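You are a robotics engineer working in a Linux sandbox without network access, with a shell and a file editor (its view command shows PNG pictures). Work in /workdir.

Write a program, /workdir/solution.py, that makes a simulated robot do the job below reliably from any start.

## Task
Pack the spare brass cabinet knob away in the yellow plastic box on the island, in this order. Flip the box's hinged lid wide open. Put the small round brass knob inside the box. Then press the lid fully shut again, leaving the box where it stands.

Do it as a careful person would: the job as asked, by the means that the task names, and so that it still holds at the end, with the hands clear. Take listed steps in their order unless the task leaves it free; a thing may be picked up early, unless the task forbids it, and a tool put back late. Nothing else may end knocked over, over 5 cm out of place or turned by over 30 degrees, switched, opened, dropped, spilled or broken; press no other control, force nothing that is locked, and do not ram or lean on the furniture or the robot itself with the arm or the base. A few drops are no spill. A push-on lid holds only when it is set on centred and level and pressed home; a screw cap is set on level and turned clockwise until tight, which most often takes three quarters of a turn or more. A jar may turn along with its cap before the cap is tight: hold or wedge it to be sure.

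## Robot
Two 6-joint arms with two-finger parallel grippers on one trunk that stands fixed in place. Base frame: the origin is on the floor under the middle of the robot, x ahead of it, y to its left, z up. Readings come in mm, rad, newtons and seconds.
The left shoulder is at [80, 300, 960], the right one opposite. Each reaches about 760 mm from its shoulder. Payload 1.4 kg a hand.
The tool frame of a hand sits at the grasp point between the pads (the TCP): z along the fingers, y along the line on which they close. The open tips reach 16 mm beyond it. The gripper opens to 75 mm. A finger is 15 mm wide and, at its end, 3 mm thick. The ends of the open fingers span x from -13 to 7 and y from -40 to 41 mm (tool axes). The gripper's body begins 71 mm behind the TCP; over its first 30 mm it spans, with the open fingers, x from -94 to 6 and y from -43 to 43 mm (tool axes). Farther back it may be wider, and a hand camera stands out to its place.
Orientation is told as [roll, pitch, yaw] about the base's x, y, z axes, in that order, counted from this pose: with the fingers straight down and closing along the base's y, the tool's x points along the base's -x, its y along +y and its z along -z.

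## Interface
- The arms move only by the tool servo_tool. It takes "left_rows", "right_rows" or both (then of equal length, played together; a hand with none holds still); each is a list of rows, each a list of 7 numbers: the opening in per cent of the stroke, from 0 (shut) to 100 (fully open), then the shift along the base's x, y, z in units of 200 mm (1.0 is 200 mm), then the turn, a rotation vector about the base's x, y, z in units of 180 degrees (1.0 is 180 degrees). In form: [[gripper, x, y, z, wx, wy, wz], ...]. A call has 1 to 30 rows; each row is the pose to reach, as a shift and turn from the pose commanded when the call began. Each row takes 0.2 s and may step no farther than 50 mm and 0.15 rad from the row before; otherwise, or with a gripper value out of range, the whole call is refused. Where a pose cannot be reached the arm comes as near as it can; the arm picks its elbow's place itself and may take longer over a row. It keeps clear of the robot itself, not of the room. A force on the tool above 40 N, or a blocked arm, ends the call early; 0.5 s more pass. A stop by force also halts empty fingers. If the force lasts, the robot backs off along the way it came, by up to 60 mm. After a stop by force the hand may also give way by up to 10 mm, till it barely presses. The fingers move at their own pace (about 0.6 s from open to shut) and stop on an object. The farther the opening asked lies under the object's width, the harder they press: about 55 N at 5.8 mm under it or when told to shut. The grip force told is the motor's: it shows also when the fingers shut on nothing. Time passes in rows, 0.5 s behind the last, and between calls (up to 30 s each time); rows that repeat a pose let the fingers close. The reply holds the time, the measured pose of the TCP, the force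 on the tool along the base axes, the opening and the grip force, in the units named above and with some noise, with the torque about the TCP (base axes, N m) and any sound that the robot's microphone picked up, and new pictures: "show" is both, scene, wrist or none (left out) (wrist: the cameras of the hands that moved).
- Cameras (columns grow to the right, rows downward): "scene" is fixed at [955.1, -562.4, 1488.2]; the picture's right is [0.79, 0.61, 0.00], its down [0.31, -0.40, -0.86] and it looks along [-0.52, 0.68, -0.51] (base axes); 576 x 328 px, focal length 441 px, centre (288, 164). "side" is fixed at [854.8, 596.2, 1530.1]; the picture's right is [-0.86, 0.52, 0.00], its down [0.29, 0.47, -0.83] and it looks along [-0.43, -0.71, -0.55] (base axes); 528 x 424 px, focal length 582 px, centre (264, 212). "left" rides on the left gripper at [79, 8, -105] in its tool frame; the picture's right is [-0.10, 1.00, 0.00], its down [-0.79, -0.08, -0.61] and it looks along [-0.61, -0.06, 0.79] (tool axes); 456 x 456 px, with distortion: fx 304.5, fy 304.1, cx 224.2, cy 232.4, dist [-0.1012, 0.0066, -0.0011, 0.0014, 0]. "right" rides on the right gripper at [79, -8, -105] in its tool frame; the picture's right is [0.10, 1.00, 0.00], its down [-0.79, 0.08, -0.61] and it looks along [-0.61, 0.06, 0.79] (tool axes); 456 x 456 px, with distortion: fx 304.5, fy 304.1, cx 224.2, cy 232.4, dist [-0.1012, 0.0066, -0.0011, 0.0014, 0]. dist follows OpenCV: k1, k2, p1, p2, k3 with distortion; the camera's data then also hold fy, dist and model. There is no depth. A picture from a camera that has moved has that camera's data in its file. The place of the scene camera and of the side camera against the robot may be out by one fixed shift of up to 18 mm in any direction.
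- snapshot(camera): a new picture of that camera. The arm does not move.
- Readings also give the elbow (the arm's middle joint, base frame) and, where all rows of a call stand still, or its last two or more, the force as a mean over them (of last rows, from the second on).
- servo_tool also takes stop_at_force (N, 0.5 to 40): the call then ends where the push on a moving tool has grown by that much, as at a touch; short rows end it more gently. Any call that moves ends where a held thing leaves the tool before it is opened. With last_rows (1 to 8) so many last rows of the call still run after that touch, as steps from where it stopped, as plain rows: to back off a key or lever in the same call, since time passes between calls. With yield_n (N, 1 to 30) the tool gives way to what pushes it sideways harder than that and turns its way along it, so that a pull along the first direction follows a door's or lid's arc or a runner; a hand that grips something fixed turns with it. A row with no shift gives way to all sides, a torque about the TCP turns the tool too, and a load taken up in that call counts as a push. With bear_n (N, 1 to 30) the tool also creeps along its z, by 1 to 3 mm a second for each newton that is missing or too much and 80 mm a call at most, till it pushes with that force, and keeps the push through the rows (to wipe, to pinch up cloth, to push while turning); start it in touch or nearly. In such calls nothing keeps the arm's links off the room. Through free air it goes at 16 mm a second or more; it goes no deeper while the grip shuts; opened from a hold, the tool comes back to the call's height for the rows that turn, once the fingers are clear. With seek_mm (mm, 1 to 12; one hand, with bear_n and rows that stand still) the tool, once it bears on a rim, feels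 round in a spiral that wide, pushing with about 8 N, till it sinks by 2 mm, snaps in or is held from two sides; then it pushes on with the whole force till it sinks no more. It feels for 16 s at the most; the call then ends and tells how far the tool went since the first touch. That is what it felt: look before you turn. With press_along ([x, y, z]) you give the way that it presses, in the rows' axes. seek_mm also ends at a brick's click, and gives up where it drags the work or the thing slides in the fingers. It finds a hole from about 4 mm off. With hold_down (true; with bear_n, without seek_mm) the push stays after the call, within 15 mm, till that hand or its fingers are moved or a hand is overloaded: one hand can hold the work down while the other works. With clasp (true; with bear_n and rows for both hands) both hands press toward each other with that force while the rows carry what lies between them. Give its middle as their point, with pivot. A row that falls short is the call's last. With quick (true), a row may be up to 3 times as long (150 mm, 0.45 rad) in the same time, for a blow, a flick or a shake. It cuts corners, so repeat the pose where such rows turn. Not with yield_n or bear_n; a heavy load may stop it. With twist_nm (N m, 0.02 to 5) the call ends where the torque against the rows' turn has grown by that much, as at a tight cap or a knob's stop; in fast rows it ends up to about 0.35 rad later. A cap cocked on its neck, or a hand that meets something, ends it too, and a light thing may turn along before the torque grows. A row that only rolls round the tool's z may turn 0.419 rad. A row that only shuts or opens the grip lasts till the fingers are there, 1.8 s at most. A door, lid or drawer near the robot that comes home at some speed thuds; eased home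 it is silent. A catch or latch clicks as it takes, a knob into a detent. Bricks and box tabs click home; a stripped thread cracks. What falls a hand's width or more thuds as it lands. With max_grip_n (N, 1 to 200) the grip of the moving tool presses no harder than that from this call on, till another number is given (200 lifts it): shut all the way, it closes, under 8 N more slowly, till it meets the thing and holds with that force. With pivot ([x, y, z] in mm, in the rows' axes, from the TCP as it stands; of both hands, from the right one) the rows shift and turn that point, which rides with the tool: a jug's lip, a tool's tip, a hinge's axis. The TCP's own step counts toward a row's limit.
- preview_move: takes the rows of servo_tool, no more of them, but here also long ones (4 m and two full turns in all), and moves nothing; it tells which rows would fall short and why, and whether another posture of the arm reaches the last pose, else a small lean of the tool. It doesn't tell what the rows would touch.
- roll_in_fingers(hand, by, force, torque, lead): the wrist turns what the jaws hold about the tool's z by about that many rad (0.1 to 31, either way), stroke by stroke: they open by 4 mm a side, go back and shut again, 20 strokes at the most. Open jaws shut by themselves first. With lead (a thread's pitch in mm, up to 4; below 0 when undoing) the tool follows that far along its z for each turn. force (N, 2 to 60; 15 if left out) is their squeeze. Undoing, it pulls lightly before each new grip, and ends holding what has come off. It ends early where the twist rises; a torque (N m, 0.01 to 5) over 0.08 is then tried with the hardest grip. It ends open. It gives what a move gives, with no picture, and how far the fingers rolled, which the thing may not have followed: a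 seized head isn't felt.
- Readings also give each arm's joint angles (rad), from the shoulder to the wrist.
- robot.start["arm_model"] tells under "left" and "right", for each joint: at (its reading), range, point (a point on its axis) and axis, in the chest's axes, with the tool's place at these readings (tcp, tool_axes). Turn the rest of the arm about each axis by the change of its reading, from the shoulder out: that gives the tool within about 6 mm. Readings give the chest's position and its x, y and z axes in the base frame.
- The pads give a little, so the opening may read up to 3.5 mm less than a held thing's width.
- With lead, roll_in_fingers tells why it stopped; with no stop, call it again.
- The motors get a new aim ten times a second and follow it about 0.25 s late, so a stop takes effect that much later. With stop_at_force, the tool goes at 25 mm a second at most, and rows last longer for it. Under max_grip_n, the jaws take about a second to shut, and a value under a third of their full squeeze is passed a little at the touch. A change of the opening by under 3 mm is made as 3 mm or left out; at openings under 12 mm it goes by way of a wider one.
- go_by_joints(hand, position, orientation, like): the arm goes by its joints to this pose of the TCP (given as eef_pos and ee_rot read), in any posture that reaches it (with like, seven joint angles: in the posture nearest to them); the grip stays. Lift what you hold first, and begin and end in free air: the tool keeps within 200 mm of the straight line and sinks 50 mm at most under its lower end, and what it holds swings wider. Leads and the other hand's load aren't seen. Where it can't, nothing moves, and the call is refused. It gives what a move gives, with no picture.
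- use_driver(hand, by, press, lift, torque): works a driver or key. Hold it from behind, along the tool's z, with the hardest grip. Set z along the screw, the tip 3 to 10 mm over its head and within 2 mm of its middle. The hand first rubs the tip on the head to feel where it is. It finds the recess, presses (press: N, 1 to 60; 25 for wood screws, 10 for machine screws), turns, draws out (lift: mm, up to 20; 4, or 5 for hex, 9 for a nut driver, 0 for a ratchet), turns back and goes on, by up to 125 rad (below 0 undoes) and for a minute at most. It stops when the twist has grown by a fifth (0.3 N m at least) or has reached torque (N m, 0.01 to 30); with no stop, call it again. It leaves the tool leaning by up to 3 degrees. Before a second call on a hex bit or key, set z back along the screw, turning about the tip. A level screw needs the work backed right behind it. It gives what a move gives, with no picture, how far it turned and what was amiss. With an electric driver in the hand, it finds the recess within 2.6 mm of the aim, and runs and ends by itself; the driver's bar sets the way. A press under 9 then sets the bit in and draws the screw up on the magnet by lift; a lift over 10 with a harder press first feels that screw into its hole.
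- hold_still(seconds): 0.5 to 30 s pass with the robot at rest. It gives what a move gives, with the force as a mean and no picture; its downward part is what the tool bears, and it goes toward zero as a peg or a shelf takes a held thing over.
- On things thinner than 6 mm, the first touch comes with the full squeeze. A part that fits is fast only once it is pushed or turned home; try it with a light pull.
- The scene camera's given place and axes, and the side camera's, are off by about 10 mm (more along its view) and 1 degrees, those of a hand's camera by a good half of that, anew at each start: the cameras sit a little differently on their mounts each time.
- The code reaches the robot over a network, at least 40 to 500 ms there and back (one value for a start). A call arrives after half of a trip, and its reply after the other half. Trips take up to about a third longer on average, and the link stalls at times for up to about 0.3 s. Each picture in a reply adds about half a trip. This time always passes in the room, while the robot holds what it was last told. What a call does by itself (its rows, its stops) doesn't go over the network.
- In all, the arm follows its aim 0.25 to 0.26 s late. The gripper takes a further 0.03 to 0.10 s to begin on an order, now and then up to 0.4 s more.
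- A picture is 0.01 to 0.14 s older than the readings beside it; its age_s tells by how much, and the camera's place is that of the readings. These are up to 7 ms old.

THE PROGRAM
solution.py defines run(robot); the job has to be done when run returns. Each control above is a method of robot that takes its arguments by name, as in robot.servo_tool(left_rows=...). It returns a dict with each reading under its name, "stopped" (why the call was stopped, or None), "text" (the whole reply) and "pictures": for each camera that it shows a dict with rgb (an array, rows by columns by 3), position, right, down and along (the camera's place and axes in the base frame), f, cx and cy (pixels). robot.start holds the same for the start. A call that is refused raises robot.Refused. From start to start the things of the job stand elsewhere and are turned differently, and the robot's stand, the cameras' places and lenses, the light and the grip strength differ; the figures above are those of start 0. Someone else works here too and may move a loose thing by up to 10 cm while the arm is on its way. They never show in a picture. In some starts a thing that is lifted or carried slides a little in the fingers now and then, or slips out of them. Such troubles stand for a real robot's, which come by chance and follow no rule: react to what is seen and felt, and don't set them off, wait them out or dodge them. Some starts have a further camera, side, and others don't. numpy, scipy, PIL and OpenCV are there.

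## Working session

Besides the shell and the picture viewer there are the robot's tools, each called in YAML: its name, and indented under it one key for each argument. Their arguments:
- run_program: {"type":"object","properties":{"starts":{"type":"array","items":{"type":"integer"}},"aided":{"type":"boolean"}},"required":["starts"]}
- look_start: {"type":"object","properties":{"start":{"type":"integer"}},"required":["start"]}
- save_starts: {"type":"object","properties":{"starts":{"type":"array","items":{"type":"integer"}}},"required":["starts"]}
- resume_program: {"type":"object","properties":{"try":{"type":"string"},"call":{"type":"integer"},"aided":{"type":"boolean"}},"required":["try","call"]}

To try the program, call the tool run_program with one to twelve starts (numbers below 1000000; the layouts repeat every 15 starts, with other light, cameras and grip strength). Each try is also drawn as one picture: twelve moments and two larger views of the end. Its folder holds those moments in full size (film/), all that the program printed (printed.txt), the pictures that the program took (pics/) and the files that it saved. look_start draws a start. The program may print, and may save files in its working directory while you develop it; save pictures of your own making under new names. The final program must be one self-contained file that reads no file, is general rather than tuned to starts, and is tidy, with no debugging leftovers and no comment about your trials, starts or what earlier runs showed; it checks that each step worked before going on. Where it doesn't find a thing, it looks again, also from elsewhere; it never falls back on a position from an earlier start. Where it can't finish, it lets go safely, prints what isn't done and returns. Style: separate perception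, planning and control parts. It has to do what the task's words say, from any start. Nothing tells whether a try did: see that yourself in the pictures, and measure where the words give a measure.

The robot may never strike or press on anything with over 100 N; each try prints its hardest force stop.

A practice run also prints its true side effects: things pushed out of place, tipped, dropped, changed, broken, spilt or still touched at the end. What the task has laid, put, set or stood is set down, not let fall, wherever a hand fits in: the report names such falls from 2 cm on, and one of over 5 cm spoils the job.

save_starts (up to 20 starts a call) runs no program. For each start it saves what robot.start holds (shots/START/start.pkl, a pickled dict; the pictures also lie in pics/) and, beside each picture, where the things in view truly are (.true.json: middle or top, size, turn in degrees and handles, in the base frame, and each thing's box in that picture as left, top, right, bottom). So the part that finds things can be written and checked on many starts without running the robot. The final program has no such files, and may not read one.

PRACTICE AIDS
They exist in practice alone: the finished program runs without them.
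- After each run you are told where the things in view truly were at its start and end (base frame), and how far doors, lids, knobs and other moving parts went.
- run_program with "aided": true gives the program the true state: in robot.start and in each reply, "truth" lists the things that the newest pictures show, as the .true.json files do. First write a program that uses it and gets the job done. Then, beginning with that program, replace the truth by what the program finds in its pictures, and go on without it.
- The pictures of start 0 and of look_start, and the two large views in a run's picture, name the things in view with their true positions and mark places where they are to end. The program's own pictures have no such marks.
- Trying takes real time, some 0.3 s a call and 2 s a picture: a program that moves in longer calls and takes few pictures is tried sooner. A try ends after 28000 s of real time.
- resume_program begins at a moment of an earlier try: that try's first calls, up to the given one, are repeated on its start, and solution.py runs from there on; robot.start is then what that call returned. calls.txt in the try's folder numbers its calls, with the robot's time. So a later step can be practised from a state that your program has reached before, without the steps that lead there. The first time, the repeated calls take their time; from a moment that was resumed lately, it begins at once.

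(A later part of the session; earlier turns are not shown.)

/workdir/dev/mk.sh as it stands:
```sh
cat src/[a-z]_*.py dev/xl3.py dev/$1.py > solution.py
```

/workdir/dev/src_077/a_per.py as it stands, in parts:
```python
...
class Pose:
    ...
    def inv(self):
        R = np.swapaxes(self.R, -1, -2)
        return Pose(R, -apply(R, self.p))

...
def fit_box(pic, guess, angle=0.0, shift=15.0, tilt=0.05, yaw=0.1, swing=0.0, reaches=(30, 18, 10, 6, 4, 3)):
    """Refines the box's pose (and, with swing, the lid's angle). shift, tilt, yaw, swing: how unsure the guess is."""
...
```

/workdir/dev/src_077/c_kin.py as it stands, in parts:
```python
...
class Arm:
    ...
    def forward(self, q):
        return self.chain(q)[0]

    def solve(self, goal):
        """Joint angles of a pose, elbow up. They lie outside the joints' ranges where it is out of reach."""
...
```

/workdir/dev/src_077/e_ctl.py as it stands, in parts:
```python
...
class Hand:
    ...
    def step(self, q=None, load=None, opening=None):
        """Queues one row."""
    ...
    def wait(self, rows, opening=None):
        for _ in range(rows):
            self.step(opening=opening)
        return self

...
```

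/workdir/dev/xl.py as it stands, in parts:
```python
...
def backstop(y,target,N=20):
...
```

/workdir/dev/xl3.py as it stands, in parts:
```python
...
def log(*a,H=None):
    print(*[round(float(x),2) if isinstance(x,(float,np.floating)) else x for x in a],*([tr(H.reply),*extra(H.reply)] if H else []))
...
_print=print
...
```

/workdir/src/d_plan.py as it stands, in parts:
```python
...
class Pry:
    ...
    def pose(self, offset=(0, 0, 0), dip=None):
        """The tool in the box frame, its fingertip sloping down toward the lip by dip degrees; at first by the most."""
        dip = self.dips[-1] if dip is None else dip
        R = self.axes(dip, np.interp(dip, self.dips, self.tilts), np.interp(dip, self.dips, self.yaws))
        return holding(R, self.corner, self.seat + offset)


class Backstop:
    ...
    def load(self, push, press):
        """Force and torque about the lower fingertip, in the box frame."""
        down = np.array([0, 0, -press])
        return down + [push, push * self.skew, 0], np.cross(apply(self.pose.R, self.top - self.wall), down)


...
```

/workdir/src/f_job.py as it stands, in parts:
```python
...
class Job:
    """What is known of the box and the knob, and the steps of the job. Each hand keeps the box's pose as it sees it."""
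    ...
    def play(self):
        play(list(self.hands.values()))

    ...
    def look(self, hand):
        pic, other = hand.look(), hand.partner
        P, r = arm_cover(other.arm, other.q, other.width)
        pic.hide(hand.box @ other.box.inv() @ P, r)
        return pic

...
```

```bash
cd /workdir; ls runs | tail -8; for d in runs/080*; do echo $d; grep -E "^(landed|loaded|dip|end|  miss|unlatch)" $d/log.txt $d/printed.txt 2>/dev/null | cut -d: -f2- | sed 's/  */ /g' | cut -c1-260 | head -14; done
```

```text
079_start129
079_start52
079_start81
079_start94
079_start96
080_start120
080_start126
080_start81
runs/080_start120
unlatch left 1 57.0 13.0 44.0
 miss [ 0.4 1.3 -0.8] 21.0 13.0 |box -1,1,1 0d lid -0.0
 miss [ 0.4 1.2 -0.7] 21.0 13.0 |box -1,1,1 0d lid -0.0
landed corner [ 0.4 1.2 -0.1] 0.93 read [-0.3 1.4 0.8] Ff [-4.5 -0.4 0.1] Fb [ 1.9 -0.6 -9.4] back [ 0.5 -0.1 -9.7] rot [ 0.2 -0.5 -0.1] |box -1,1,1 0d lid -0.0
loaded corner [-0. 1.2 -0.3] 0.94 read [-2.8 2.5 1.1] Ff [-19.7 -0.5 -3.5] Fb [ 16.5 -0.2 -11.1] back [11.7 0.9 -9.7] rot [ 0.1 -0.3 -0.3] |box -1,1,1 0d lid -0.0
dip 11 corner [ 0.3 1.1 -0.4] 0.89 read [-3. 2.8 2.1] Ff [-19.3 -0.6 -4.4] Fb [ 16.5 -0.2 -11.2] back [11.5 1. -9.9] rot [ 0.6 0.5 -0.4] |box -1,1,1 0d lid -0.0
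dip 2 corner [ 0.9 0.5 -0.9] 0.89 read [-3. 2.8 1.8] Ff [-19.3 -0.7 -4.4] Fb [ 16.5 -0.2 -11.2] back [11.5 1. -9.9] rot [ 0.9 0.5 -0.3] |box -1,1,1 0d lid -0.0
dip -6 corner [-0.1 0.3 -3. ] 0.95 read [-3.4 3. 2. ] Ff [-19.7 -1.2 -5.2] Fb [ 16.5 -0.2 -11.1] back [11.7 1.1 -9.9] rot [ 1.7 1. -0. ] |box -1,1,1 0d lid 0.2
dip -15 corner [-0.6 -0.5 -4.5] 0.90 read [-3. 3.3 2.6] Ff [-20.8 -1.8 -5.4] Fb [ 16.5 -0.2 -11.2] back [11.8 1. -9.9] rot [ 1.8 0.9 -0.5] |box -1,1,1 0d lid 0.7
dip -24 corner [-1.1 -2.3 -5.3] 0.92 read [-3.5 3.8 3.3] Ff [-19.6 -1.1 -4. ] Fb [ 16.5 -0.2 -11.5] back [11.5 1. -9.4] rot [ 0.9 0.8 -0.7] |box -1,1,1 0d lid 2.4
dip -34 corner [-4. -5. -6.2] 0.89 read [-3.6 4.7 3.8] Ff [-20.8 -1.7 -4.5] Fb [ 16.5 -0.2 -11.5] back [11.5 1. -9.3] rot [ 1.1 1. -1.4] |box -1,1,1 0d lid 2.6
end corner [-4. -5.3 -6.2] 0.88 read [-0.8 2.1 2.9] Ff [-3.5 -1.2 -0.4] Fb [ 1.8 -0.5 -9.7] back [ 0.1 -0.1 -8.6] rot [ 0.3 0.4 -0.6] |box 0,1,1 0d lid 2.6
runs/080_start126
unlatch left 1 57.0 13.0 44.0
 miss [-0. 0.7 -0.9] 21.0 13.0 |box 0,0,1 0d lid -0.0
 miss [-0.2 2. -0.1] 21.0 13.0 |box 0,0,1 0d lid -0.0
 miss [-0.2 1.6 -0.3] 21.0 13.0 |box 1,0,1 -1d lid -0.0
landed corner [-0.1 1.6 0.4] 0.92 read [-0.7 0.3 1.3] Ff [-4.4 -0.4 -0.3] Fb [ 2.1 -0.3 -8.8] back [ 0.5 -0.1 -4.3] rot [ 0.5 -0.2 -0. ] |box 1,0,1 -1d lid -0.0
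loaded corner [-0.5 1.5 0.2] 0.91 read [-4. 0.8 1.8] Ff [-19.4 -0.4 -3.5] Fb [ 16.6 0.7 -11.2] back [ 7.7 2.1 -3.4] rot [ 0.5 0.1 -0.4] |box 1,-1,1 -1d lid -0.0
dip 11 corner [-0.1 1.6 -0.1] 0.89 read [-3.9 1.3 1.5] Ff [-19.1 -0.4 -4.6] Fb [ 16.4 0.7 -11.1] back [ 7.7 2.1 -3.6] rot [ 1. 0.4 -0.3] |box 1,-1,1 -1d lid -0.0
dip 2 corner [ 0.4 1.3 -0.6] 0.88 read [-4. 1.8 0.8] Ff [-19.1 -0.5 -4.6] Fb [ 16.4 0.7 -11.1] back [ 7.7 2.1 -3.6] rot [ 1. 0.6 -0.6] |box 1,-1,1 -1d lid -0.0
dip -6 corner [-0.1 1.2 -2. ] 0.92 read [-4.5 2.6 -0.4] Ff [-18.3 -0.6 -4.4] Fb [ 16.4 0.7 -11. ] back [ 7.9 2.3 -3.6] rot [ 1.5 0.6 -0.2] |box 1,-1,1 -1d lid 0.1
dip -15 corner [-0.2 1.3 -3. ] 0.92 read [-4. 4.9 -0.4] Ff [-19.7 -1.5 -5.3] Fb [ 16.4 0.7 -11. ] back [ 8. 2.6 -3.5] rot [ 2.2 0.8 -0.4] |box 0,0,1 0d lid 0.4
dip -24 corner [ -3.3 16.5 -27. ] 0.94 read [ -7.3 32.2 -25.3] Ff [-12.9 -0.8 2.1] Fb [ 15. 1.7 -10.9] back [10.8 0.5 -3.8] rot [ 7.1 -1.6 -3.7] |box -8,6,1 8d lid -0.0
dip -34 corner [ -3.2 19.6 -29.9] 0.97 read [ -8.2 40.7 -28.1] Ff [-14.7 -2.4 -0.3] Fb [ 14.8 1.8 -10.8] back [11.7 0.4 -3.6] rot [ 9.5 -1.2 -4.7] |box -11,7,1 11d lid -0.0
end corner [ -0.9 -10.8 -10.4] 0.93 read [ 0.2 11. -10.2] Ff [-0.9 -0.3 2. ] Fb [ 0.4 0.7 -7.4] back [ 3.8 -2. -4.8] rot [ 2.3 -0.9 -0.7] |box -11,6,1 11d lid -0.0
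runs/080_start81
unlatch left 1 57.0 13.0 44.0
 miss [1.1 1. 0.7] 21.0 13.0 |box 1,0,1 0d lid 0.0
landed corner [1. 1. 1.3] 0.94 read [-1.2 1.7 2.1] Ff [-4. -0.8 0.6] Fb [ 2. -0.2 -10.4] back [ 1.8 -0.5 -4.3] rot [ 0.1 -0.5 -0.2] |box 1,0,1 0d lid 0.0
loaded corner [-0.2 1.6 0.8] 0.92 read [-5.6 3.2 1.9] Ff [-18.2 -0.6 -2.4] Fb [ 16.3 0.8 -12.2] back [ 9.1 2.4 -3.5] rot [ 0. -0.2 -0.7] |box 1,0,1 -1d lid -0.0
dip 11 corner [0.2 1.9 0.5] 0.91 read [-5.6 3.7 1.7] Ff [-18.3 -0.6 -3.6] Fb [ 16.3 0.8 -12.2] back [ 9.2 2.5 -3.4] rot [ 0.9 0.3 -0.6] |box 1,0,1 -1d lid -0.0
dip 2 corner [ 0.7 1.7 -0.2] 0.88 read [-5.2 3.9 1. ] Ff [-18.7 -0.5 -3.9] Fb [ 16.3 0.8 -12.2] back [ 9.2 2.5 -3.4] rot [ 0.7 0.6 -0.9] |box 1,0,1 -1d lid -0.0
dip -6 corner [ 0.2 1.5 -1.9] 0.94 read [-5.2 5.4 0.3] Ff [-18.7 -1. -4. ] Fb [ 16.4 0.7 -12.2] back [ 9.5 2.8 -3.4] rot [ 1.6 0.6 -0.8] |box 0,0,1 0d lid 0.1
dip -15 corner [ -1.1 10.4 -13.5] 0.95 read [ -6. 17.4 -11. ] Ff [-15.7 -0.3 -0.8] Fb [ 16.1 0.8 -11.9] back [ 9.9 2.9 -3.5] rot [ 3.1 -0.4 -2.1] |box -2,1,1 1d lid -0.0
dip -24 corner [ -1.2 10.9 -14.6] 0.95 read [ -6.7 21.4 -12.2] Ff [-16.7 -0.8 -1.1] Fb [ 16. 0.9 -11.9] back [10.2 2.8 -3.5] rot [ 4. -0.5 -3.1] |box -3,2,1 3d lid -0.0
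dip -34 corner [ -1. 11.3 -14.3] 0.97 read [ -7. 22.1 -12.1] Ff [-17.4 -1.1 -1.8] Fb [ 16. 0.9 -11.9] back [10.1 2.8 -3.5] rot [ 4.2 -0.4 -3.5] |box -3,2,1 3d lid -0.0
end corner [ 0.3 3.5 -7.6] 0.95 read [-2. 11.9 -6.5] Ff [-1.2 -0.5 1.9] Fb [ 1.8 -0.2 -9.5] back [ 3.8 0.3 -4.4] rot [ 1.7 -0.6 -1.5] |box -4,2,1 3d lid -0.0
```

```bash
cd /workdir; sed -n 1,88p src/d_plan.py; cat src/c_kin.py
```

```text
FINGER = np.array([(16, -6.5, 3), (0, -22, 6), (-14, -36, 9), (-35, -60, 17), (-52, -94, 25)])  # z, back edge, thickness
LIP_END, LIP_OUT, LIP_UNDER = 35.0, 74.3, 46.5
OPEN, TOP = 75.0, 75.0
BOARDS = 22.0  # flat things lying about are no higher than this


def finger_points(width, depths):
    """Points on the edges of both fingers at these distances from their tips, in the tool frame."""
    z = 16.0 - np.asarray(depths)
    back, thick = (np.interp(-z, -FINGER[:, 0], FINGER[:, k]) for k in (1, 2))
    return np.array([(x, s * (width / 2 + y), z[k]) for k in range(len(z))
                     for x in (6.5, back[k]) for y in (0, thick[k]) for s in (1, -1)])


def palm_balls(side):
    """The hand behind its fingers, as balls in the tool frame: centres and radii."""
    balls = [(x, y, z, 12) for x in np.linspace(-82, -6, 4) for y in (-31, 0, 31) for z in (-74,)]
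    balls += [(x, y, -62, 0) for x in (-94, -44, 6) for y in (-43, 43)]
    balls += [(-44, 0, z, 32) for z in (-105, -135, -165)]
    balls += [(77, 8 * side, -115, 19)] + [(x, 8 * side, -120, 7) for x in (10, 30, 50)]
    balls = np.array(balls, float)
    return balls[:, :3], balls[:, 3]


def arm_balls(arm, q, width):
    """Forearm, hand and fingers as balls in the base frame."""
    pose, joints, _ = arm.chain(q)
    palm, radii = palm_balls(arm.side)
    fingers = finger_points(width, [0, 25, 50, 68])
    share = np.linspace(0, 1, 7)[:, None]
    fore = joints[..., 2:3, :] * (1 - share) + joints[..., 3:4, :] * share
    centres = np.concatenate([pose @ np.vstack([fingers, palm]), fore, joints[..., 4:5, :]], -2)
    return centres, np.r_[np.zeros(len(fingers)), radii, np.full(8, 40.0)]


def arm_cover(arm, q, width):
    """Balls that together cover the hand and the forearm."""
    P, r = arm_balls(arm, q, width)
    fingers = finger_points(width, np.arange(0, 69, 8)).reshape(-1, 2, 4, 3)
    blades = np.linspace(fingers[:, 0], fingers[:, 1], 6).reshape(-1, 3)
    return np.vstack([P, arm.forward(q) @ blades]), np.r_[r, np.zeros(len(blades))] + 9


def gap_between(a, b):
    """Least distance between two sets of balls; the first may be a stack."""
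    (P, r), (Q, s) = a, b
    squares = (P * P).sum(-1)[..., None] + (Q * Q).sum(-1) - 2 * P @ Q.T
    return (np.sqrt(np.maximum(squares, 0)) - r[:, None] - s).min((-1, -2))


def outside_wall(P):
    """Level distance of points (box frame) from the box's outline at the seam."""
    d = np.abs(P[..., :2]) - [HALF_DEPTH - CORNER, HALF_LENGTH - CORNER]
    return norm(np.maximum(d, 0)) + np.minimum(d.max(-1), 0) - CORNER


def box_distance(P, angle=0.0):
    """Distance of points (box frame) from the box with its lid at an angle; a wide open box is hollow."""
    distances = []
    for Q, low, high in ((P, 0, SEAM_Z), (lid_pose(angle).inv() @ P, SEAM_Z, TOP)):
        out = outside_wall(Q) + 0.115 * np.abs(np.clip(Q[..., 2], low, high) - SEAM_Z)
        if angle > 1 and low == 0:
            out = np.abs(out + 1.5) - 1.5
        up = np.maximum(low - Q[..., 2], Q[..., 2] - high)
        distances.append(np.hypot(np.maximum(out, 0), np.maximum(up, 0)) + np.minimum(np.maximum(out, up), 0))
    return np.minimum(*distances)


def hidden_by_box(eyes, place, angle):
    """Whether the box stands between cameras and a knob beside it; all places are in the box frame."""
    P = np.linspace(eyes, place + [0, 0, 8], 12)
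    return ((box_distance(P, angle) < 1) | ((outside_wall(P) < 1) & (P[..., 2] < SEAM_Z))).any(0) & (outside_wall(place) > 0)


def grid(*axes):
    return [a.ravel() for a in np.meshgrid(*axes)]


def about(axis, degrees):
    return turn(np.radians(degrees)[..., None] * np.asarray(axis, float))


def least_room(arm, box, *poses):
    return np.min([arm.room(arm.solve(box @ pose)) for pose in poses], 0)




# ----------------------------------------------------------------------------------------------------------------
# Planning: kinematics, clearances and the ways of the hands; nothing here moves the robot
# ----------------------------------------------------------------------------------------------------------------

JOINTS = [0, 1, 3, 4, 5, 6]
DOWN = np.diag([-1.0, 1.0, -1.0])
FRICTION = np.array([5, 11, 11, 8, 8, 4]) * 1e-3  # rad by which a joint trails its aim
STIFFNESS = np.array([80, 80, 80, 10, 10, 10.0])  # N m / rad


def aim(heading, tilt, roll=0.0):
    """Tool axes that lean by tilt from straight down toward heading, rolled about the fingers (degrees)."""
    heading, tilt, roll = (np.radians(a)[..., None] for a in np.broadcast_arrays(heading, tilt, roll))
    return turn(heading * [0, 0, 1]) @ turn(tilt * [0, -1, 0]) @ DOWN @ turn(roll * [0, 0, 1])


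def angle_about(axis, a, b):
    """The turn about an axis that takes direction a to b."""
    dot = lambda u, v: (u * v).sum(-1)
    return np.arctan2(dot(np.cross(a, b), axis), dot(a, b) - dot(a, axis) * dot(b, axis))


class Arm:
    """Kinematics of one arm: a turning base, three parallel joints and a two-joint wrist. All work on stacks too."""

    def __init__(self, start, name):
        model, chest = start["arm_model"][name], np.array(start["chest position"])
        self.side = 1 if name == "left" else -1
        self.home, self.limits = np.array(model["at"])[JOINTS], np.array(model["range"])[JOINTS]
        self.points, self.axes = np.array(model["point"])[JOINTS] + chest, unit(np.array(model["axis"])[JOINTS])
        self.tool = Pose(Rot.from_matrix(np.array(model["tool_axes"]).T).as_matrix(), model["tcp"] + chest)
        self.points[4] += self.axes[4] * ((self.points[5] - self.points[4]) @ self.axes[4])
        self.straight = self.home[2] - angle_about(self.axes[1], *np.diff(self.points[1:4], axis=0))
        self.limits[2, 0], self.limits[3, 1], self.wrist_loss = self.straight + 0.25, self.limits[3, 1] - 0.03, 0.0

    def chain(self, q):
        """The tool's pose, and a point on each joint's axis and its direction."""
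        turns = turn((q - self.home)[..., None] * self.axes)
        link, points, axes = Pose(np.eye(3) + 0 * turns[..., 0, :, :], 0 * q[..., :3]), [], []
        for k in range(6):
            points.append(link @ self.points[k])
            axes.append(link.R @ self.axes[k])
            link = holding(link.R @ turns[..., k, :, :], self.points[k], points[-1])
        return link @ self.tool, np.stack(points, -2), np.stack(axes, -2)

    def forward(self, q):
        return self.chain(q)[0]

    def solve(self, goal):
        """Joint angles of a pose, elbow up. They lie outside the joints' ranges where it is out of reach."""
        (base, shoulder, elbow, pitch, wrist, _), (up, side, _, _, bend, roll) = self.points, self.axes
        hand = goal @ self.tool.inv()
        q1 = angle_about(up, wrist - base, hand @ wrist - base)
        hand = hand.turned(-q1[..., None] * up, base)
        fingers = hand.R @ roll
        q5 = (np.arcsin(np.clip(fingers @ side, -1, 1)) - np.arcsin(roll @ side)) * np.sign(np.cross(bend, roll) @ side)
        bent = turn(q5[..., None] * bend)
        nod = angle_about(side, bent @ roll, fingers)
        nodded = turn(nod[..., None] * side)
        q6 = angle_about(fingers, nodded @ bend, hand.R @ bend)
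        reach, upper, fore = hand @ wrist + nodded @ (pitch - wrist) - shoulder, elbow - shoulder, pitch - elbow
        cosine = (norm(reach) ** 2 - upper @ upper - fore @ fore) / (2 * norm(upper) * norm(fore))
        q3 = np.arccos(np.clip(cosine, -1, 1)) - angle_about(side, upper, fore)
        q2 = angle_about(side, upper + turn(q3[..., None] * side) @ fore, reach)
        q = self.home + np.stack([q1, q2, q3, nod - q2 - q3, q5, q6], -1)
        return (q + np.pi) % (2 * np.pi) - np.pi

    def highest(self, q):
        """The upper ends of the ranges. The wrist meets its stop sooner as the elbow straightens."""
        return self.limits[:, 1] - np.eye(6)[3] * (self.wrist_loss + 0.07 / np.maximum(q[..., 2:3] - self.straight, 0.2))

    def room(self, q):
        """How far the joint nearest to the end of its range is from it; below zero out of reach."""
        return np.minimum(q - self.limits[:, 0], self.highest(q) - q).min(-1)

    def within(self, q, margin=0.01):
        return np.clip(q, self.limits[:, 0] + margin, self.limits[:, 1] - margin)

    def well_within(self, q):
        return self.within(np.minimum(q, self.highest(q)))

    def spare(self, q):
        """How much farther the arm could stretch."""
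        return norm(np.diff(self.points[1:4], axis=0)).sum() * (1 - np.cos((q[..., 2] - self.straight) / 2))

    def give(self, q, force, point, torque=np.zeros(3)):
        """How far the joints must be sent beyond q for a tool point to push with this force and torque (N mm)."""
        pose, points, axes = self.chain(q)
        levers = np.cross(axes, (apply(pose.R, point) + pose.p)[..., None, :] - points)
        return (apply(levers, force) + apply(axes, torque)) / 1000 / STIFFNESS
```

```bash
cd /workdir; for d in runs/07[3-9]*; do n=$(grep -c "^pried" $d/log.txt 2>/dev/null); [ "$n" -gt 0 ] 2>/dev/null && echo "$(basename $d) $(grep -m1 '^unlatch ' $d/log.txt | cut -d' ' -f2-3) $(grep '^pried' $d/log.txt | awk '{printf "%s/%s ", ($3>0?"OK":"no"), $4}')"; done | grep "no/"; echo; ls -d runs/07[3-9]* | wc -l; grep -n "HALF_DEPTH, \|^HALF_\|PROFILE =\|SEAM_Z" src/a_per.py | head
```

```text
078_start126 left 1 no/8.44 no/8.59 no/6.83 no/8.46 no/5.09 no/3.31 OK/-1.02 
078_start128 right -1 no/-4.03 OK/-0.74 
079_start126 left 1 no/6.97 no/-4.43 no/-5.72 
079_start81 left 1 no/8.67 
079_start94 left 1 no/-3.77 OK/1.48 
079_start96 left 1 no/-5.31 OK/-5.5 

60
74:HALF_DEPTH, HALF_LENGTH, CORNER, SEAM_Z, FLOOR = 69.0, 105.0, 25.3, 44.6, 3.0
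77:BASE_PROFILE = [(0, 12), (2, 6.7), (6, 5.1), (43.5, 0)]
78:LID_PROFILE = [(45.5, 0), (68, 2.6), (70.8, 5), (72.6, 8), (74, 12), (75.1, 18)]
102:SEAM, SEAM_DIR = resample(ring(SEAM_Z, 0, 13), 3.5)
```

```bash
cd /workdir; cp -r src dev/src_080; cat > dev/x6.py <<'EOF'
QUIET=1
LAT,DOWN_END,DZ=3.0,0.0,0.0
def twist_pry(self, front, back, pry, backstop):
    push=20
    first = front.box.inv() @ front.arm.forward(front.goal) @ pry.corner - pry.seat
    front.push(push * np.array([-1, -backstop.skew, -0.19]), (0, 0, 0), 6)
    back.push(*backstop.load(push - 2, 10), 6).wait(13)
    for dip in np.linspace(pry.dips[-1], pry.dips[0], 13)[1:]:
        bite=np.interp(dip,[-15,5],[1,0])
        force=push*np.array([-1,-backstop.skew,-0.19*(1-bite)-DOWN_END*bite])-[0,pry.side*LAT*bite,0]
        front.step(front.arm.solve(front.box @ pry.pose(first - [0, 0, np.interp(dip, [-10, 10], [DZ, 0])], dip)),np.r_[front.box.R@force,0,0,0])
    front.wait(1).push([-3, 0, 0], (0, 0, 0), 6)
    back.push(*backstop.load(1.5, 8), 6)
    self.play()
    fit=fit_box(self.look(front),front.box,tilt=0.02,yaw=0.04)
    log('end',front.name,pry.side,front.box.inv()@front.pose@pry.corner-pry.seat,H=front)
    raise KeyboardInterrupt
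Job.twist_pry=twist_pry
_run=run
def run(robot):
    try: _run(robot)
    except KeyboardInterrupt: pass
def print(*a):
    t=' '.join(map(str,a));open('log.txt','a').write(t+'\n')
    if t.startswith(('end ','open_lid','ready_')): _print(t)
EOF
sh dev/mk.sh x6
```

```text
(no output)
```

run_program:
  starts: [126,81,96,66,111,128,94,52]
  aided: true

```text
start 126: the program ran to its end; ended at 63 s after 33 calls; force stops 0; side effects: lunch box lid is still touched; lunch box is still touched; picture: runs/081_start126/film.png
truly, at the start (base frame, mm): lunch box lid middle [514.0, 68.0, 957.0], turned to -0.0 degrees (shut 0.0, open 105.0); brass cabinet knob middle [486.0, -128.0, 903.0], turned 54.0 degrees; lunch box middle [515.0, 65.0, 911.0], turned -163.0 degrees; shelf edge with loose banding middle [710.0, 300.0, 899.0], turned 90.0 degrees; undrilled drawer front middle [740.0, -370.0, 899.0], turned 88.0 degrees
truly, at the end (base frame, mm): lunch box lid middle [510.0, 74.0, 973.0], turned to 6.2 degrees (shut 0.0, open 105.0); brass cabinet knob middle [486.0, -128.0, 903.0], turned 54.0 degrees; lunch box middle [509.0, 82.0, 920.0], turned -173.0 degrees; patched filler panel middle [740.0, -20.0, 899.0], turned 92.0 degrees; shelf edge with loose banding middle [710.0, 300.0, 899.0], turned 90.0 degrees; cabinet bar pull middle [880.0, 0.0, 896.0], turned 90.0 degrees; undrilled drawer front middle [740.0, -370.0, 899.0], turned 88.0 degrees; cabinet bar pull middle [925.0, 0.0, 896.0], turned 93.0 degrees
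truly, parts that move: lunch box lid turns from 0 (shut) to 105 (open) degrees: -0 at the start, -0 to 6.2 on the way, 6.2 at the end
end left 1 [-5.4 -2.  13.9]  |box -6,17,9 -10d t8 lid 6.2

start 81: the program ran to its end; ended at 54 s after 32 calls; force stops 0; side effects: lunch box lid is still touched; lunch box is still touched; picture: runs/081_start81/film.png
truly, at the start (base frame, mm): lunch box lid middle [514.0, 68.0, 957.0], turned to -0.0 degrees (shut 0.0, open 105.0); brass cabinet knob middle [486.0, -128.0, 903.0], turned 54.0 degrees; lunch box middle [515.0, 65.0, 911.0], turned -163.0 degrees; shelf edge with loose banding middle [710.0, 300.0, 899.0], turned 90.0 degrees; undrilled drawer front middle [740.0, -370.0, 899.0], turned 88.0 degrees
truly, at the end (base frame, mm): lunch box lid middle [508.0, 73.0, 971.0], turned to 6.3 degrees (shut 0.0, open 105.0); brass cabinet knob middle [486.0, -128.0, 903.0], turned 54.0 degrees; lunch box middle [507.0, 79.0, 918.0], turned -174.0 degrees; patched filler panel middle [740.0, -20.0, 899.0], turned 92.0 degrees; shelf edge with loose banding middle [710.0, 300.0, 899.0], turned 90.0 degrees; cabinet bar pull middle [880.0, 0.0, 896.0], turned 90.0 degrees; undrilled drawer front middle [740.0, -370.0, 899.0], turned 88.0 degrees
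truly, parts that move: lunch box lid turns from 0 (shut) to 105 (open) degrees: -0 at the start, -0 to 6.3 on the way, 6.3 at the end
end left 1 [-5.9  0.9 10.2]  |box -8,14,7 -11d t6 lid 6.3

start 96: the program ran to its end; ended at 91 s after 59 calls; force stops 0; side effects: lunch box was pushed out of place; lunch box lid is still touched; lunch box is still touched; picture: runs/081_start96/film.png
truly, at the start (base frame, mm): lunch box lid middle [514.0, 68.0, 957.0], turned to -0.0 degrees (shut 0.0, open 105.0); brass cabinet knob middle [486.0, -128.0, 903.0], turned 54.0 degrees; lunch box middle [515.0, 65.0, 911.0], turned -163.0 degrees; shelf edge with loose banding middle [710.0, 300.0, 899.0], turned 90.0 degrees; undrilled drawer front middle [740.0, -370.0, 899.0], turned 88.0 degrees
truly, at the end (base frame, mm): lunch box lid middle [510.0, 74.0, 975.0], turned to 6.2 degrees (shut 0.0, open 105.0); brass cabinet knob middle [486.0, -128.0, 903.0], turned 54.0 degrees; lunch box middle [509.0, 84.0, 923.0], turned -175.0 degrees; patched filler panel middle [740.0, -20.0, 899.0], turned 92.0 degrees; shelf edge with loose banding middle [710.0, 300.0, 899.0], turned 90.0 degrees; cabinet bar pull middle [880.0, 0.0, 896.0], turned 90.0 degrees; undrilled drawer front middle [740.0, -370.0, 899.0], turned 88.0 degrees; cabinet bar pull middle [925.0, 0.0, 896.0], turned 93.0 degrees
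truly, parts that move: lunch box lid turns from 0 (shut) to 105 (open) degrees: -0 at the start, -0 to 6.2 on the way, 6.2 at the end
end left 1 [ -5.  -10.4  18.5]  |box -6,19,12 -12d t11 lid 6.2

start 66: the program ran to its end; ended at 63 s after 36 calls; force stops 0; side effects: lunch box lid is still touched; lunch box is still touched; picture: runs/081_start66/film.png
truly, at the start (base frame, mm): lunch box lid middle [514.0, 68.0, 957.0], turned to -0.0 degrees (shut 0.0, open 105.0); brass cabinet knob middle [486.0, -128.0, 903.0], turned 54.0 degrees; lunch box middle [515.0, 65.0, 911.0], turned -163.0 degrees; shelf edge with loose banding middle [710.0, 300.0, 899.0], turned 90.0 degrees; undrilled drawer front middle [740.0, -370.0, 899.0], turned 88.0 degrees
truly, at the end (base frame, mm): lunch box lid middle [509.0, 74.0, 972.0], turned to 6.2 degrees (shut 0.0, open 105.0); brass cabinet knob middle [486.0, -128.0, 903.0], turned 54.0 degrees; lunch box middle [507.0, 81.0, 919.0], turned -171.0 degrees; patched filler panel middle [740.0, -20.0, 899.0], turned 92.0 degrees; shelf edge with loose banding middle [710.0, 300.0, 899.0], turned 90.0 degrees; cabinet bar pull middle [880.0, 0.0, 896.0], turned 90.0 degrees; cabinet bar pull middle [925.0, 0.0, 896.0], turned 93.0 degrees; undrilled drawer front middle [740.0, -370.0, 899.0], turned 88.0 degrees
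truly, parts that move: lunch box lid turns from 0 (shut) to 105 (open) degrees: -0 at the start, -0 to 6.3 on the way, 6.2 at the end
end left 1 [-5.1 -2.2 11.8]  |box -8,16,8 -8d t7 lid 6.3

start 111: the program ran to its end; ended at 71 s after 34 calls; force stops 0; side effects: lunch box lid is still touched; picture: runs/081_start111/film.png
truly, at the start (base frame, mm): lunch box lid middle [514.0, 68.0, 957.0], turned to -0.0 degrees (shut 0.0, open 105.0); brass cabinet knob middle [486.0, -128.0, 903.0], turned 54.0 degrees; lunch box middle [515.0, 65.0, 911.0], turned -163.0 degrees; shelf edge with loose banding middle [710.0, 300.0, 899.0], turned 90.0 degrees; undrilled drawer front middle [740.0, -370.0, 899.0], turned 88.0 degrees
truly, at the end (base frame, mm): lunch box lid middle [514.0, 67.0, 965.0], turned to 3.4 degrees (shut 0.0, open 105.0); brass cabinet knob middle [486.0, -128.0, 903.0], turned 54.0 degrees; lunch box middle [514.0, 69.0, 915.0], turned -171.0 degrees; patched filler panel middle [740.0, -20.0, 899.0], turned 92.0 degrees; shelf edge with loose banding middle [710.0, 300.0, 899.0], turned 90.0 degrees; cabinet bar pull middle [880.0, 0.0, 896.0], turned 90.0 degrees; undrilled drawer front middle [740.0, -370.0, 899.0], turned 88.0 degrees; cabinet bar pull middle [925.0, 0.0, 896.0], turned 93.0 degrees
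truly, parts that move: lunch box lid turns from 0 (shut) to 105 (open) degrees: -0 at the start, -0 to 3.5 on the way, 3.4 at the end
end left 1 [ 1.9 -8.1  9.2]  |box -1,4,4 -8d t3 lid 3.5

start 128: the program ran to its end; ended at 65 s after 32 calls; force stops 0; side effects: lunch box lid is still touched; picture: runs/081_start128/film.png
truly, at the start (base frame, mm): lunch box lid middle [455.0, -11.0, 957.0], turned to -0.0 degrees (shut 0.0, open 105.0); brass cabinet knob middle [513.0, -233.0, 903.0], turned 25.0 degrees; lunch box middle [454.0, -8.0, 911.0], turned 21.0 degrees; shelf edge with loose banding middle [710.0, 350.0, 899.0], turned 90.0 degrees; undrilled drawer front middle [740.0, -320.0, 899.0], turned 88.0 degrees
truly, at the end (base frame, mm): lunch box lid middle [452.0, -14.0, 967.0], turned to 5.3 degrees (shut 0.0, open 105.0); brass cabinet knob middle [513.0, -233.0, 903.0], turned 25.0 degrees; lunch box middle [453.0, -16.0, 915.0], turned 20.0 degrees; patched filler panel middle [740.0, 30.0, 899.0], turned 92.0 degrees; undrilled drawer front middle [740.0, -320.0, 899.0], turned 88.0 degrees
truly, parts that move: lunch box lid turns from 0 (shut) to 105 (open) degrees: -0 at the start, -0 to 5.4 on the way, 5.3 at the end
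end right -1 [-6.2 -3.7  0.6]  |box -1,-8,4 -1d t3 lid 5.4

start 94: the program ran to its end; ended at 78 s after 46 calls; force stops 0; side effects: lunch box lid is still touched; picture: runs/081_start94/film.png
truly, at the start (base frame, mm): lunch box lid middle [440.0, -27.0, 957.0], turned to -0.0 degrees (shut 0.0, open 105.0); brass cabinet knob middle [570.0, -206.0, 903.0], turned 2.0 degrees; lunch box middle [440.0, -30.0, 911.0], turned 170.0 degrees; shelf edge with loose banding middle [710.0, 350.0, 899.0], turned 90.0 degrees; undrilled drawer front middle [740.0, -320.0, 899.0], turned 88.0 degrees
truly, at the end (base frame, mm): lunch box lid middle [438.0, -29.0, 977.0], turned to 16.3 degrees (shut 0.0, open 105.0); brass cabinet knob middle [570.0, -206.0, 903.0], turned 2.0 degrees; lunch box middle [442.0, -24.0, 912.0], turned 148.0 degrees; patched filler panel middle [740.0, 30.0, 899.0], turned 92.0 degrees; undrilled drawer front middle [740.0, -320.0, 899.0], turned 88.0 degrees
truly, parts that move: lunch box lid turns from 0 (shut) to 105 (open) degrees: -0 at the start, -0 to 16.3 on the way, 16.3 at the end
end left 1 [-12.2   5.2   4.7]  |box 2,6,1 -23d lid 16.3

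start 52: the program ran to its end; ended at 154 s after 90 calls; force stops 0; side effects: lunch box is still touched; lunch box lid is still touched; picture: runs/081_start52/film.png
truly, at the start (base frame, mm): lunch box lid middle [620.0, 90.0, 957.0], turned to -0.0 degrees (shut 0.0, open 105.0); brass cabinet knob middle [512.0, -326.0, 903.0], turned -98.0 degrees; lunch box middle [622.0, 88.0, 911.0], turned -129.0 degrees; shelf edge with loose banding middle [810.0, 250.0, 899.0], turned 90.0 degrees
truly, at the end (base frame, mm): lunch box lid middle [617.0, 93.0, 965.0], turned to 5.3 degrees (shut 0.0, open 105.0); brass cabinet knob middle [524.0, -63.0, 903.0], turned -12.0 degrees; lunch box middle [616.0, 94.0, 913.0], turned -131.0 degrees; patched filler panel middle [840.0, -70.0, 899.0], turned 92.0 degrees; shelf edge with loose banding middle [810.0, 250.0, 899.0], turned 90.0 degrees; cabinet bar pull middle [980.0, -50.0, 896.0], turned 90.0 degrees; cabinet bar pull middle [1025.0, -50.0, 896.0], turned 93.0 degrees; drawer bottom on its frame middle [1000.0, 270.0, 901.0], turned 90.0 degrees; cabinet bar pull middle [1070.0, -50.0, 896.0], turned 96.0 degrees
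truly, parts that move: lunch box lid turns from 0 (shut) to 105 (open) degrees: -0 at the start, -0 to 5.4 on the way, 5.3 at the end
ready_knob: stopped in row 6 (right hand): the held thing left the tool; the commanded pose is now the measured one
end left 1 [-1.9 -1.4  2.4]  |box -6,6,2 -2d t1 lid 5.4
```

```bash
cd /workdir; sed -i 's/^LAT,DOWN_END,DZ=.*/LAT,DOWN_END,DZ=2.0,0.19,0.0/' dev/x6.py; sh dev/mk.sh x6
```

```text
(no output)
```

run_program:
  starts: [126,81,96,66,128,94]
  aided: true

```text
start 126: the program ran to its end; ended at 65 s after 35 calls; force stops 0; side effects: lunch box is still touched; lunch box lid is still touched; picture: runs/082_start126/film.png
truly, at the start (base frame, mm): lunch box lid middle [514.0, 68.0, 957.0], turned to -0.0 degrees (shut 0.0, open 105.0); brass cabinet knob middle [486.0, -128.0, 903.0], turned 54.0 degrees; lunch box middle [515.0, 65.0, 911.0], turned -163.0 degrees; shelf edge with loose banding middle [710.0, 300.0, 899.0], turned 90.0 degrees; undrilled drawer front middle [740.0, -370.0, 899.0], turned 88.0 degrees
truly, at the end (base frame, mm): lunch box lid middle [511.0, 70.0, 957.0], turned to -0.0 degrees (shut 0.0, open 105.0); brass cabinet knob middle [486.0, -128.0, 903.0], turned 54.0 degrees; lunch box middle [511.0, 67.0, 912.0], turned -161.0 degrees; patched filler panel middle [740.0, -20.0, 899.0], turned 92.0 degrees; shelf edge with loose banding middle [710.0, 300.0, 899.0], turned 90.0 degrees; cabinet bar pull middle [880.0, 0.0, 896.0], turned 90.0 degrees; undrilled drawer front middle [740.0, -370.0, 899.0], turned 88.0 degrees; cabinet bar pull middle [925.0, 0.0, 896.0], turned 93.0 degrees
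truly, parts that move: lunch box lid turns from 0 (shut) to 105 (open) degrees: -0 at the start, -0 to -0 on the way, -0 at the end
end left 1 [-0.3  7.4 -7.2]  |box -4,2,1 2d lid -0.0

start 81: the program ran to its end; ended at 53 s after 32 calls; force stops 0; side effects: lunch box is still touched; lunch box lid is still touched; picture: runs/082_start81/film.png
truly, at the start (base frame, mm): lunch box lid middle [514.0, 68.0, 957.0], turned to -0.0 degrees (shut 0.0, open 105.0); brass cabinet knob middle [486.0, -128.0, 903.0], turned 54.0 degrees; lunch box middle [515.0, 65.0, 911.0], turned -163.0 degrees; shelf edge with loose banding middle [710.0, 300.0, 899.0], turned 90.0 degrees; undrilled drawer front middle [740.0, -370.0, 899.0], turned 88.0 degrees
truly, at the end (base frame, mm): lunch box lid middle [511.0, 70.0, 957.0], turned to -0.0 degrees (shut 0.0, open 105.0); brass cabinet knob middle [486.0, -128.0, 903.0], turned 54.0 degrees; lunch box middle [512.0, 67.0, 912.0], turned -161.0 degrees; patched filler panel middle [740.0, -20.0, 899.0], turned 92.0 degrees; shelf edge with loose banding middle [710.0, 300.0, 899.0], turned 90.0 degrees; cabinet bar pull middle [880.0, 0.0, 896.0], turned 90.0 degrees; undrilled drawer front middle [740.0, -370.0, 899.0], turned 88.0 degrees; cabinet bar pull middle [925.0, 0.0, 896.0], turned 93.0 degrees
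truly, parts that move: lunch box lid turns from 0 (shut) to 105 (open) degrees: -0 at the start, -0 to -0 on the way, -0 at the end
end left 1 [-0.5  9.3 -6.2]  |box -3,2,1 2d lid -0.0

start 96: the program ran to its end; ended at 80 s after 50 calls; force stops 0; side effects: lunch box is still touched; lunch box lid is still touched; picture: runs/082_start96/film.png
truly, at the start (base frame, mm): lunch box lid middle [514.0, 68.0, 957.0], turned to -0.0 degrees (shut 0.0, open 105.0); brass cabinet knob middle [486.0, -128.0, 903.0], turned 54.0 degrees; lunch box middle [515.0, 65.0, 911.0], turned -163.0 degrees; shelf edge with loose banding middle [710.0, 300.0, 899.0], turned 90.0 degrees; undrilled drawer front middle [740.0, -370.0, 899.0], turned 88.0 degrees
truly, at the end (base frame, mm): lunch box lid middle [516.0, 68.0, 960.0], turned to 2.5 degrees (shut 0.0, open 105.0); brass cabinet knob middle [486.0, -128.0, 903.0], turned 54.0 degrees; lunch box middle [516.0, 67.0, 912.0], turned -165.0 degrees; patched filler panel middle [740.0, -20.0, 899.0], turned 92.0 degrees; shelf edge with loose banding middle [710.0, 300.0, 899.0], turned 90.0 degrees; cabinet bar pull middle [880.0, 0.0, 896.0], turned 90.0 degrees; undrilled drawer front middle [740.0, -370.0, 899.0], turned 88.0 degrees; cabinet bar pull middle [925.0, 0.0, 896.0], turned 93.0 degrees
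truly, parts that move: lunch box lid turns from 0 (shut) to 105 (open) degrees: -0 at the start, -0 to 2.6 on the way, 2.5 at the end
end left 1 [-1.9  2.3  0.8]  |box 1,2,1 -2d lid 2.6

start 66: the program ran to its end; ended at 57 s after 32 calls; force stops 0; side effects: lunch box is still touched; lunch box lid is still touched; picture: runs/082_start66/film.png
truly, at the start (base frame, mm): lunch box lid middle [514.0, 68.0, 957.0], turned to -0.0 degrees (shut 0.0, open 105.0); brass cabinet knob middle [486.0, -128.0, 903.0], turned 54.0 degrees; lunch box middle [515.0, 65.0, 911.0], turned -163.0 degrees; shelf edge with loose banding middle [710.0, 300.0, 899.0], turned 90.0 degrees; undrilled drawer front middle [740.0, -370.0, 899.0], turned 88.0 degrees
truly, at the end (base frame, mm): lunch box lid middle [515.0, 67.0, 961.0], turned to 2.8 degrees (shut 0.0, open 105.0); brass cabinet knob middle [486.0, -128.0, 903.0], turned 54.0 degrees; lunch box middle [515.0, 66.0, 912.0], turned -163.0 degrees; patched filler panel middle [740.0, -20.0, 899.0], turned 92.0 degrees; shelf edge with loose banding middle [710.0, 300.0, 899.0], turned 90.0 degrees; cabinet bar pull middle [880.0, 0.0, 896.0], turned 90.0 degrees; undrilled drawer front middle [740.0, -370.0, 899.0], turned 88.0 degrees; cabinet bar pull middle [925.0, 0.0, 896.0], turned 93.0 degrees
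truly, parts that move: lunch box lid turns from 0 (shut) to 105 (open) degrees: -0 at the start, -0 to 2.8 on the way, 2.8 at the end
end left 1 [-1.6  2.6  0.1]  |box 0,1,1 0d lid 2.8

start 128: the program ran to its end; ended at 67 s after 35 calls; force stops 0; side effects: lunch box is still touched; lunch box lid is still touched; picture: runs/082_start128/film.png
truly, at the start (base frame, mm): lunch box lid middle [455.0, -11.0, 957.0], turned to -0.0 degrees (shut 0.0, open 105.0); brass cabinet knob middle [513.0, -233.0, 903.0], turned 25.0 degrees; lunch box middle [454.0, -8.0, 911.0], turned 21.0 degrees; shelf edge with loose banding middle [710.0, 350.0, 899.0], turned 90.0 degrees; undrilled drawer front middle [740.0, -320.0, 899.0], turned 88.0 degrees
truly, at the end (base frame, mm): lunch box lid middle [454.0, -11.0, 961.0], turned to 3.3 degrees (shut 0.0, open 105.0); brass cabinet knob middle [513.0, -233.0, 903.0], turned 25.0 degrees; lunch box middle [454.0, -10.0, 912.0], turned 20.0 degrees; patched filler panel middle [740.0, 30.0, 899.0], turned 92.0 degrees; undrilled drawer front middle [740.0, -320.0, 899.0], turned 88.0 degrees
truly, parts that move: lunch box lid turns from 0 (shut) to 105 (open) degrees: -0 at the start, -0 to 3.3 on the way, 3.3 at the end
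end right -1 [ 0.6  1.7 -3.2]  |box 0,-2,1 0d lid 3.3

start 94: the program ran to its end; ended at 86 s after 53 calls; force stops 0; side effects: lunch box lid is still touched; picture: runs/082_start94/film.png
truly, at the start (base frame, mm): lunch box lid middle [440.0, -27.0, 957.0], turned to -0.0 degrees (shut 0.0, open 105.0); brass cabinet knob middle [570.0, -206.0, 903.0], turned 2.0 degrees; lunch box middle [440.0, -30.0, 911.0], turned 170.0 degrees; shelf edge with loose banding middle [710.0, 350.0, 899.0], turned 90.0 degrees; undrilled drawer front middle [740.0, -320.0, 899.0], turned 88.0 degrees
truly, at the end (base frame, mm): lunch box lid middle [438.0, -25.0, 965.0], turned to 6.1 degrees (shut 0.0, open 105.0); brass cabinet knob middle [570.0, -206.0, 903.0], turned 2.0 degrees; lunch box middle [438.0, -25.0, 912.0], turned 169.0 degrees; patched filler panel middle [740.0, 30.0, 899.0], turned 92.0 degrees; undrilled drawer front middle [740.0, -320.0, 899.0], turned 88.0 degrees
truly, parts that move: lunch box lid turns from 0 (shut) to 105 (open) degrees: -0 at the start, -0 to 6.1 on the way, 6.1 at the end
end left 1 [-6.9  3.4 -4.2]  |box -2,5,1 -1d lid 6.1
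```

```bash
cd /workdir; sed -i 's/^LAT,DOWN_END,DZ=.*/LAT,DOWN_END,DZ=2.0,0.08,0.0/; s/bite=np.interp(dip,\[-15,5\],\[1,0\])/bite=np.interp(dip,[-34,-24,-8,5],[0,1,1,0])/' dev/x6.py; grep -n "bite=" dev/x6.py; sh dev/mk.sh x6
```

```text
9:        bite=np.interp(dip,[-34,-24,-8,5],[0,1,1,0])
```

run_program:
  starts: [126,81,96,66,128,94]
  aided: true

```text
start 126: the program ran to its end; ended at 62 s after 32 calls; force stops 0; side effects: lunch box is still touched; lunch box lid is still touched; picture: runs/083_start126/film.png
truly, at the start (base frame, mm): lunch box lid middle [514.0, 68.0, 957.0], turned to -0.0 degrees (shut 0.0, open 105.0); brass cabinet knob middle [486.0, -128.0, 903.0], turned 54.0 degrees; lunch box middle [515.0, 65.0, 911.0], turned -163.0 degrees; shelf edge with loose banding middle [710.0, 300.0, 899.0], turned 90.0 degrees; undrilled drawer front middle [740.0, -370.0, 899.0], turned 88.0 degrees
truly, at the end (base frame, mm): lunch box lid middle [510.0, 70.0, 964.0], turned to 5.3 degrees (shut 0.0, open 105.0); brass cabinet knob middle [486.0, -128.0, 903.0], turned 54.0 degrees; lunch box middle [510.0, 70.0, 912.0], turned -162.0 degrees; patched filler panel middle [740.0, -20.0, 899.0], turned 92.0 degrees; shelf edge with loose banding middle [710.0, 300.0, 899.0], turned 90.0 degrees; cabinet bar pull middle [880.0, 0.0, 896.0], turned 90.0 degrees; undrilled drawer front middle [740.0, -370.0, 899.0], turned 88.0 degrees; cabinet bar pull middle [925.0, 0.0, 896.0], turned 93.0 degrees
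truly, parts that move: lunch box lid turns from 0 (shut) to 105 (open) degrees: -0 at the start, -0 to 5.3 on the way, 5.3 at the end
end left 1 [-8.  11.8 -0.9]  |box -5,5,1 1d lid 5.3

start 81: the program ran to its end; ended at 54 s after 32 calls; force stops 0; side effects: lunch box is still touched; lunch box lid is still touched; picture: runs/083_start81/film.png
truly, at the start (base frame, mm): lunch box lid middle [514.0, 68.0, 957.0], turned to -0.0 degrees (shut 0.0, open 105.0); brass cabinet knob middle [486.0, -128.0, 903.0], turned 54.0 degrees; lunch box middle [515.0, 65.0, 911.0], turned -163.0 degrees; shelf edge with loose banding middle [710.0, 300.0, 899.0], turned 90.0 degrees; undrilled drawer front middle [740.0, -370.0, 899.0], turned 88.0 degrees
truly, at the end (base frame, mm): lunch box lid middle [510.0, 71.0, 965.0], turned to 5.9 degrees (shut 0.0, open 105.0); brass cabinet knob middle [486.0, -128.0, 903.0], turned 54.0 degrees; lunch box middle [510.0, 71.0, 912.0], turned -163.0 degrees; patched filler panel middle [740.0, -20.0, 899.0], turned 92.0 degrees; shelf edge with loose banding middle [710.0, 300.0, 899.0], turned 90.0 degrees; cabinet bar pull middle [880.0, 0.0, 896.0], turned 90.0 degrees; undrilled drawer front middle [740.0, -370.0, 899.0], turned 88.0 degrees; cabinet bar pull middle [925.0, 0.0, 896.0], turned 93.0 degrees
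truly, parts that move: lunch box lid turns from 0 (shut) to 105 (open) degrees: -0 at the start, -0 to 5.9 on the way, 5.9 at the end
end left 1 [-8.4 12.3  0.4]  |box -5,6,1 0d lid 5.9

start 96: the program ran to its end; ended at 87 s after 55 calls; force stops 0; side effects: lunch box lid is still touched; lunch box is still touched; picture: runs/083_start96/film.png
truly, at the start (base frame, mm): lunch box lid middle [514.0, 68.0, 957.0], turned to -0.0 degrees (shut 0.0, open 105.0); brass cabinet knob middle [486.0, -128.0, 903.0], turned 54.0 degrees; lunch box middle [515.0, 65.0, 911.0], turned -163.0 degrees; shelf edge with loose banding middle [710.0, 300.0, 899.0], turned 90.0 degrees; undrilled drawer front middle [740.0, -370.0, 899.0], turned 88.0 degrees
truly, at the end (base frame, mm): lunch box lid middle [510.0, 74.0, 964.0], turned to 5.3 degrees (shut 0.0, open 105.0); brass cabinet knob middle [486.0, -128.0, 903.0], turned 54.0 degrees; lunch box middle [510.0, 74.0, 912.0], turned -165.0 degrees; patched filler panel middle [740.0, -20.0, 899.0], turned 92.0 degrees; shelf edge with loose banding middle [710.0, 300.0, 899.0], turned 90.0 degrees; cabinet bar pull middle [880.0, 0.0, 896.0], turned 90.0 degrees; undrilled drawer front middle [740.0, -370.0, 899.0], turned 88.0 degrees; cabinet bar pull middle [925.0, 0.0, 896.0], turned 93.0 degrees
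truly, parts that move: lunch box lid turns from 0 (shut) to 105 (open) degrees: -0 at the start, -0 to 5.3 on the way, 5.3 at the end
end left 1 [-3.5  2.8 -2.1]  |box -5,9,1 -2d lid 5.3

start 66: the program ran to its end; ended at 56 s after 31 calls; force stops 0; side effects: lunch box is still touched; lunch box lid is still touched; picture: runs/083_start66/film.png
truly, at the start (base frame, mm): lunch box lid middle [514.0, 68.0, 957.0], turned to -0.0 degrees (shut 0.0, open 105.0); brass cabinet knob middle [486.0, -128.0, 903.0], turned 54.0 degrees; lunch box middle [515.0, 65.0, 911.0], turned -163.0 degrees; shelf edge with loose banding middle [710.0, 300.0, 899.0], turned 90.0 degrees; undrilled drawer front middle [740.0, -370.0, 899.0], turned 88.0 degrees
truly, at the end (base frame, mm): lunch box lid middle [513.0, 67.0, 961.0], turned to 3.2 degrees (shut 0.0, open 105.0); brass cabinet knob middle [486.0, -128.0, 903.0], turned 54.0 degrees; lunch box middle [514.0, 66.0, 912.0], turned -163.0 degrees; patched filler panel middle [740.0, -20.0, 899.0], turned 92.0 degrees; shelf edge with loose banding middle [710.0, 300.0, 899.0], turned 90.0 degrees; cabinet bar pull middle [880.0, 0.0, 896.0], turned 90.0 degrees; undrilled drawer front middle [740.0, -370.0, 899.0], turned 88.0 degrees; cabinet bar pull middle [925.0, 0.0, 896.0], turned 93.0 degrees
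truly, parts that move: lunch box lid turns from 0 (shut) to 105 (open) degrees: -0 at the start, -0 to 3.2 on the way, 3.2 at the end
end left 1 [-3.5  4.5  0.9]  |box -1,1,1 0d lid 3.2

start 128: the program ran to its end; ended at 65 s after 32 calls; force stops 0; side effects: lunch box is still touched; lunch box lid is still touched; picture: runs/083_start128/film.png
truly, at the start (base frame, mm): lunch box lid middle [455.0, -11.0, 957.0], turned to -0.0 degrees (shut 0.0, open 105.0); brass cabinet knob middle [513.0, -233.0, 903.0], turned 25.0 degrees; lunch box middle [454.0, -8.0, 911.0], turned 21.0 degrees; shelf edge with loose banding middle [710.0, 350.0, 899.0], turned 90.0 degrees; undrilled drawer front middle [740.0, -320.0, 899.0], turned 88.0 degrees
truly, at the end (base frame, mm): lunch box lid middle [454.0, -14.0, 964.0], turned to 5.4 degrees (shut 0.0, open 105.0); brass cabinet knob middle [513.0, -233.0, 903.0], turned 25.0 degrees; lunch box middle [454.0, -14.0, 912.0], turned 20.0 degrees; patched filler panel middle [740.0, 30.0, 899.0], turned 92.0 degrees; undrilled drawer front middle [740.0, -320.0, 899.0], turned 88.0 degrees
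truly, parts that move: lunch box lid turns from 0 (shut) to 105 (open) degrees: -0 at the start, -0 to 5.4 on the way, 5.4 at the end
end right -1 [-6.8 -6.9 -5.3]  |box 0,-6,1 -1d lid 5.4

start 94: the program ran to its end; ended at 86 s after 53 calls; force stops 0; side effects: lunch box lid is still touched; picture: runs/083_start94/film.png
truly, at the start (base frame, mm): lunch box lid middle [440.0, -27.0, 957.0], turned to -0.0 degrees (shut 0.0, open 105.0); brass cabinet knob middle [570.0, -206.0, 903.0], turned 2.0 degrees; lunch box middle [440.0, -30.0, 911.0], turned 170.0 degrees; shelf edge with loose banding middle [710.0, 350.0, 899.0], turned 90.0 degrees; undrilled drawer front middle [740.0, -320.0, 899.0], turned 88.0 degrees
truly, at the end (base frame, mm): lunch box lid middle [433.0, -23.0, 964.0], turned to 5.5 degrees (shut 0.0, open 105.0); brass cabinet knob middle [570.0, -206.0, 903.0], turned 2.0 degrees; lunch box middle [433.0, -23.0, 912.0], turned 169.0 degrees; patched filler panel middle [740.0, 30.0, 899.0], turned 92.0 degrees; undrilled drawer front middle [740.0, -320.0, 899.0], turned 88.0 degrees
truly, parts that move: lunch box lid turns from 0 (shut) to 105 (open) degrees: -0 at the start, -0 to 5.5 on the way, 5.5 at the end
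end left 1 [-5.7  3.5 -5.1]  |box -7,7,1 -1d lid 5.5
```

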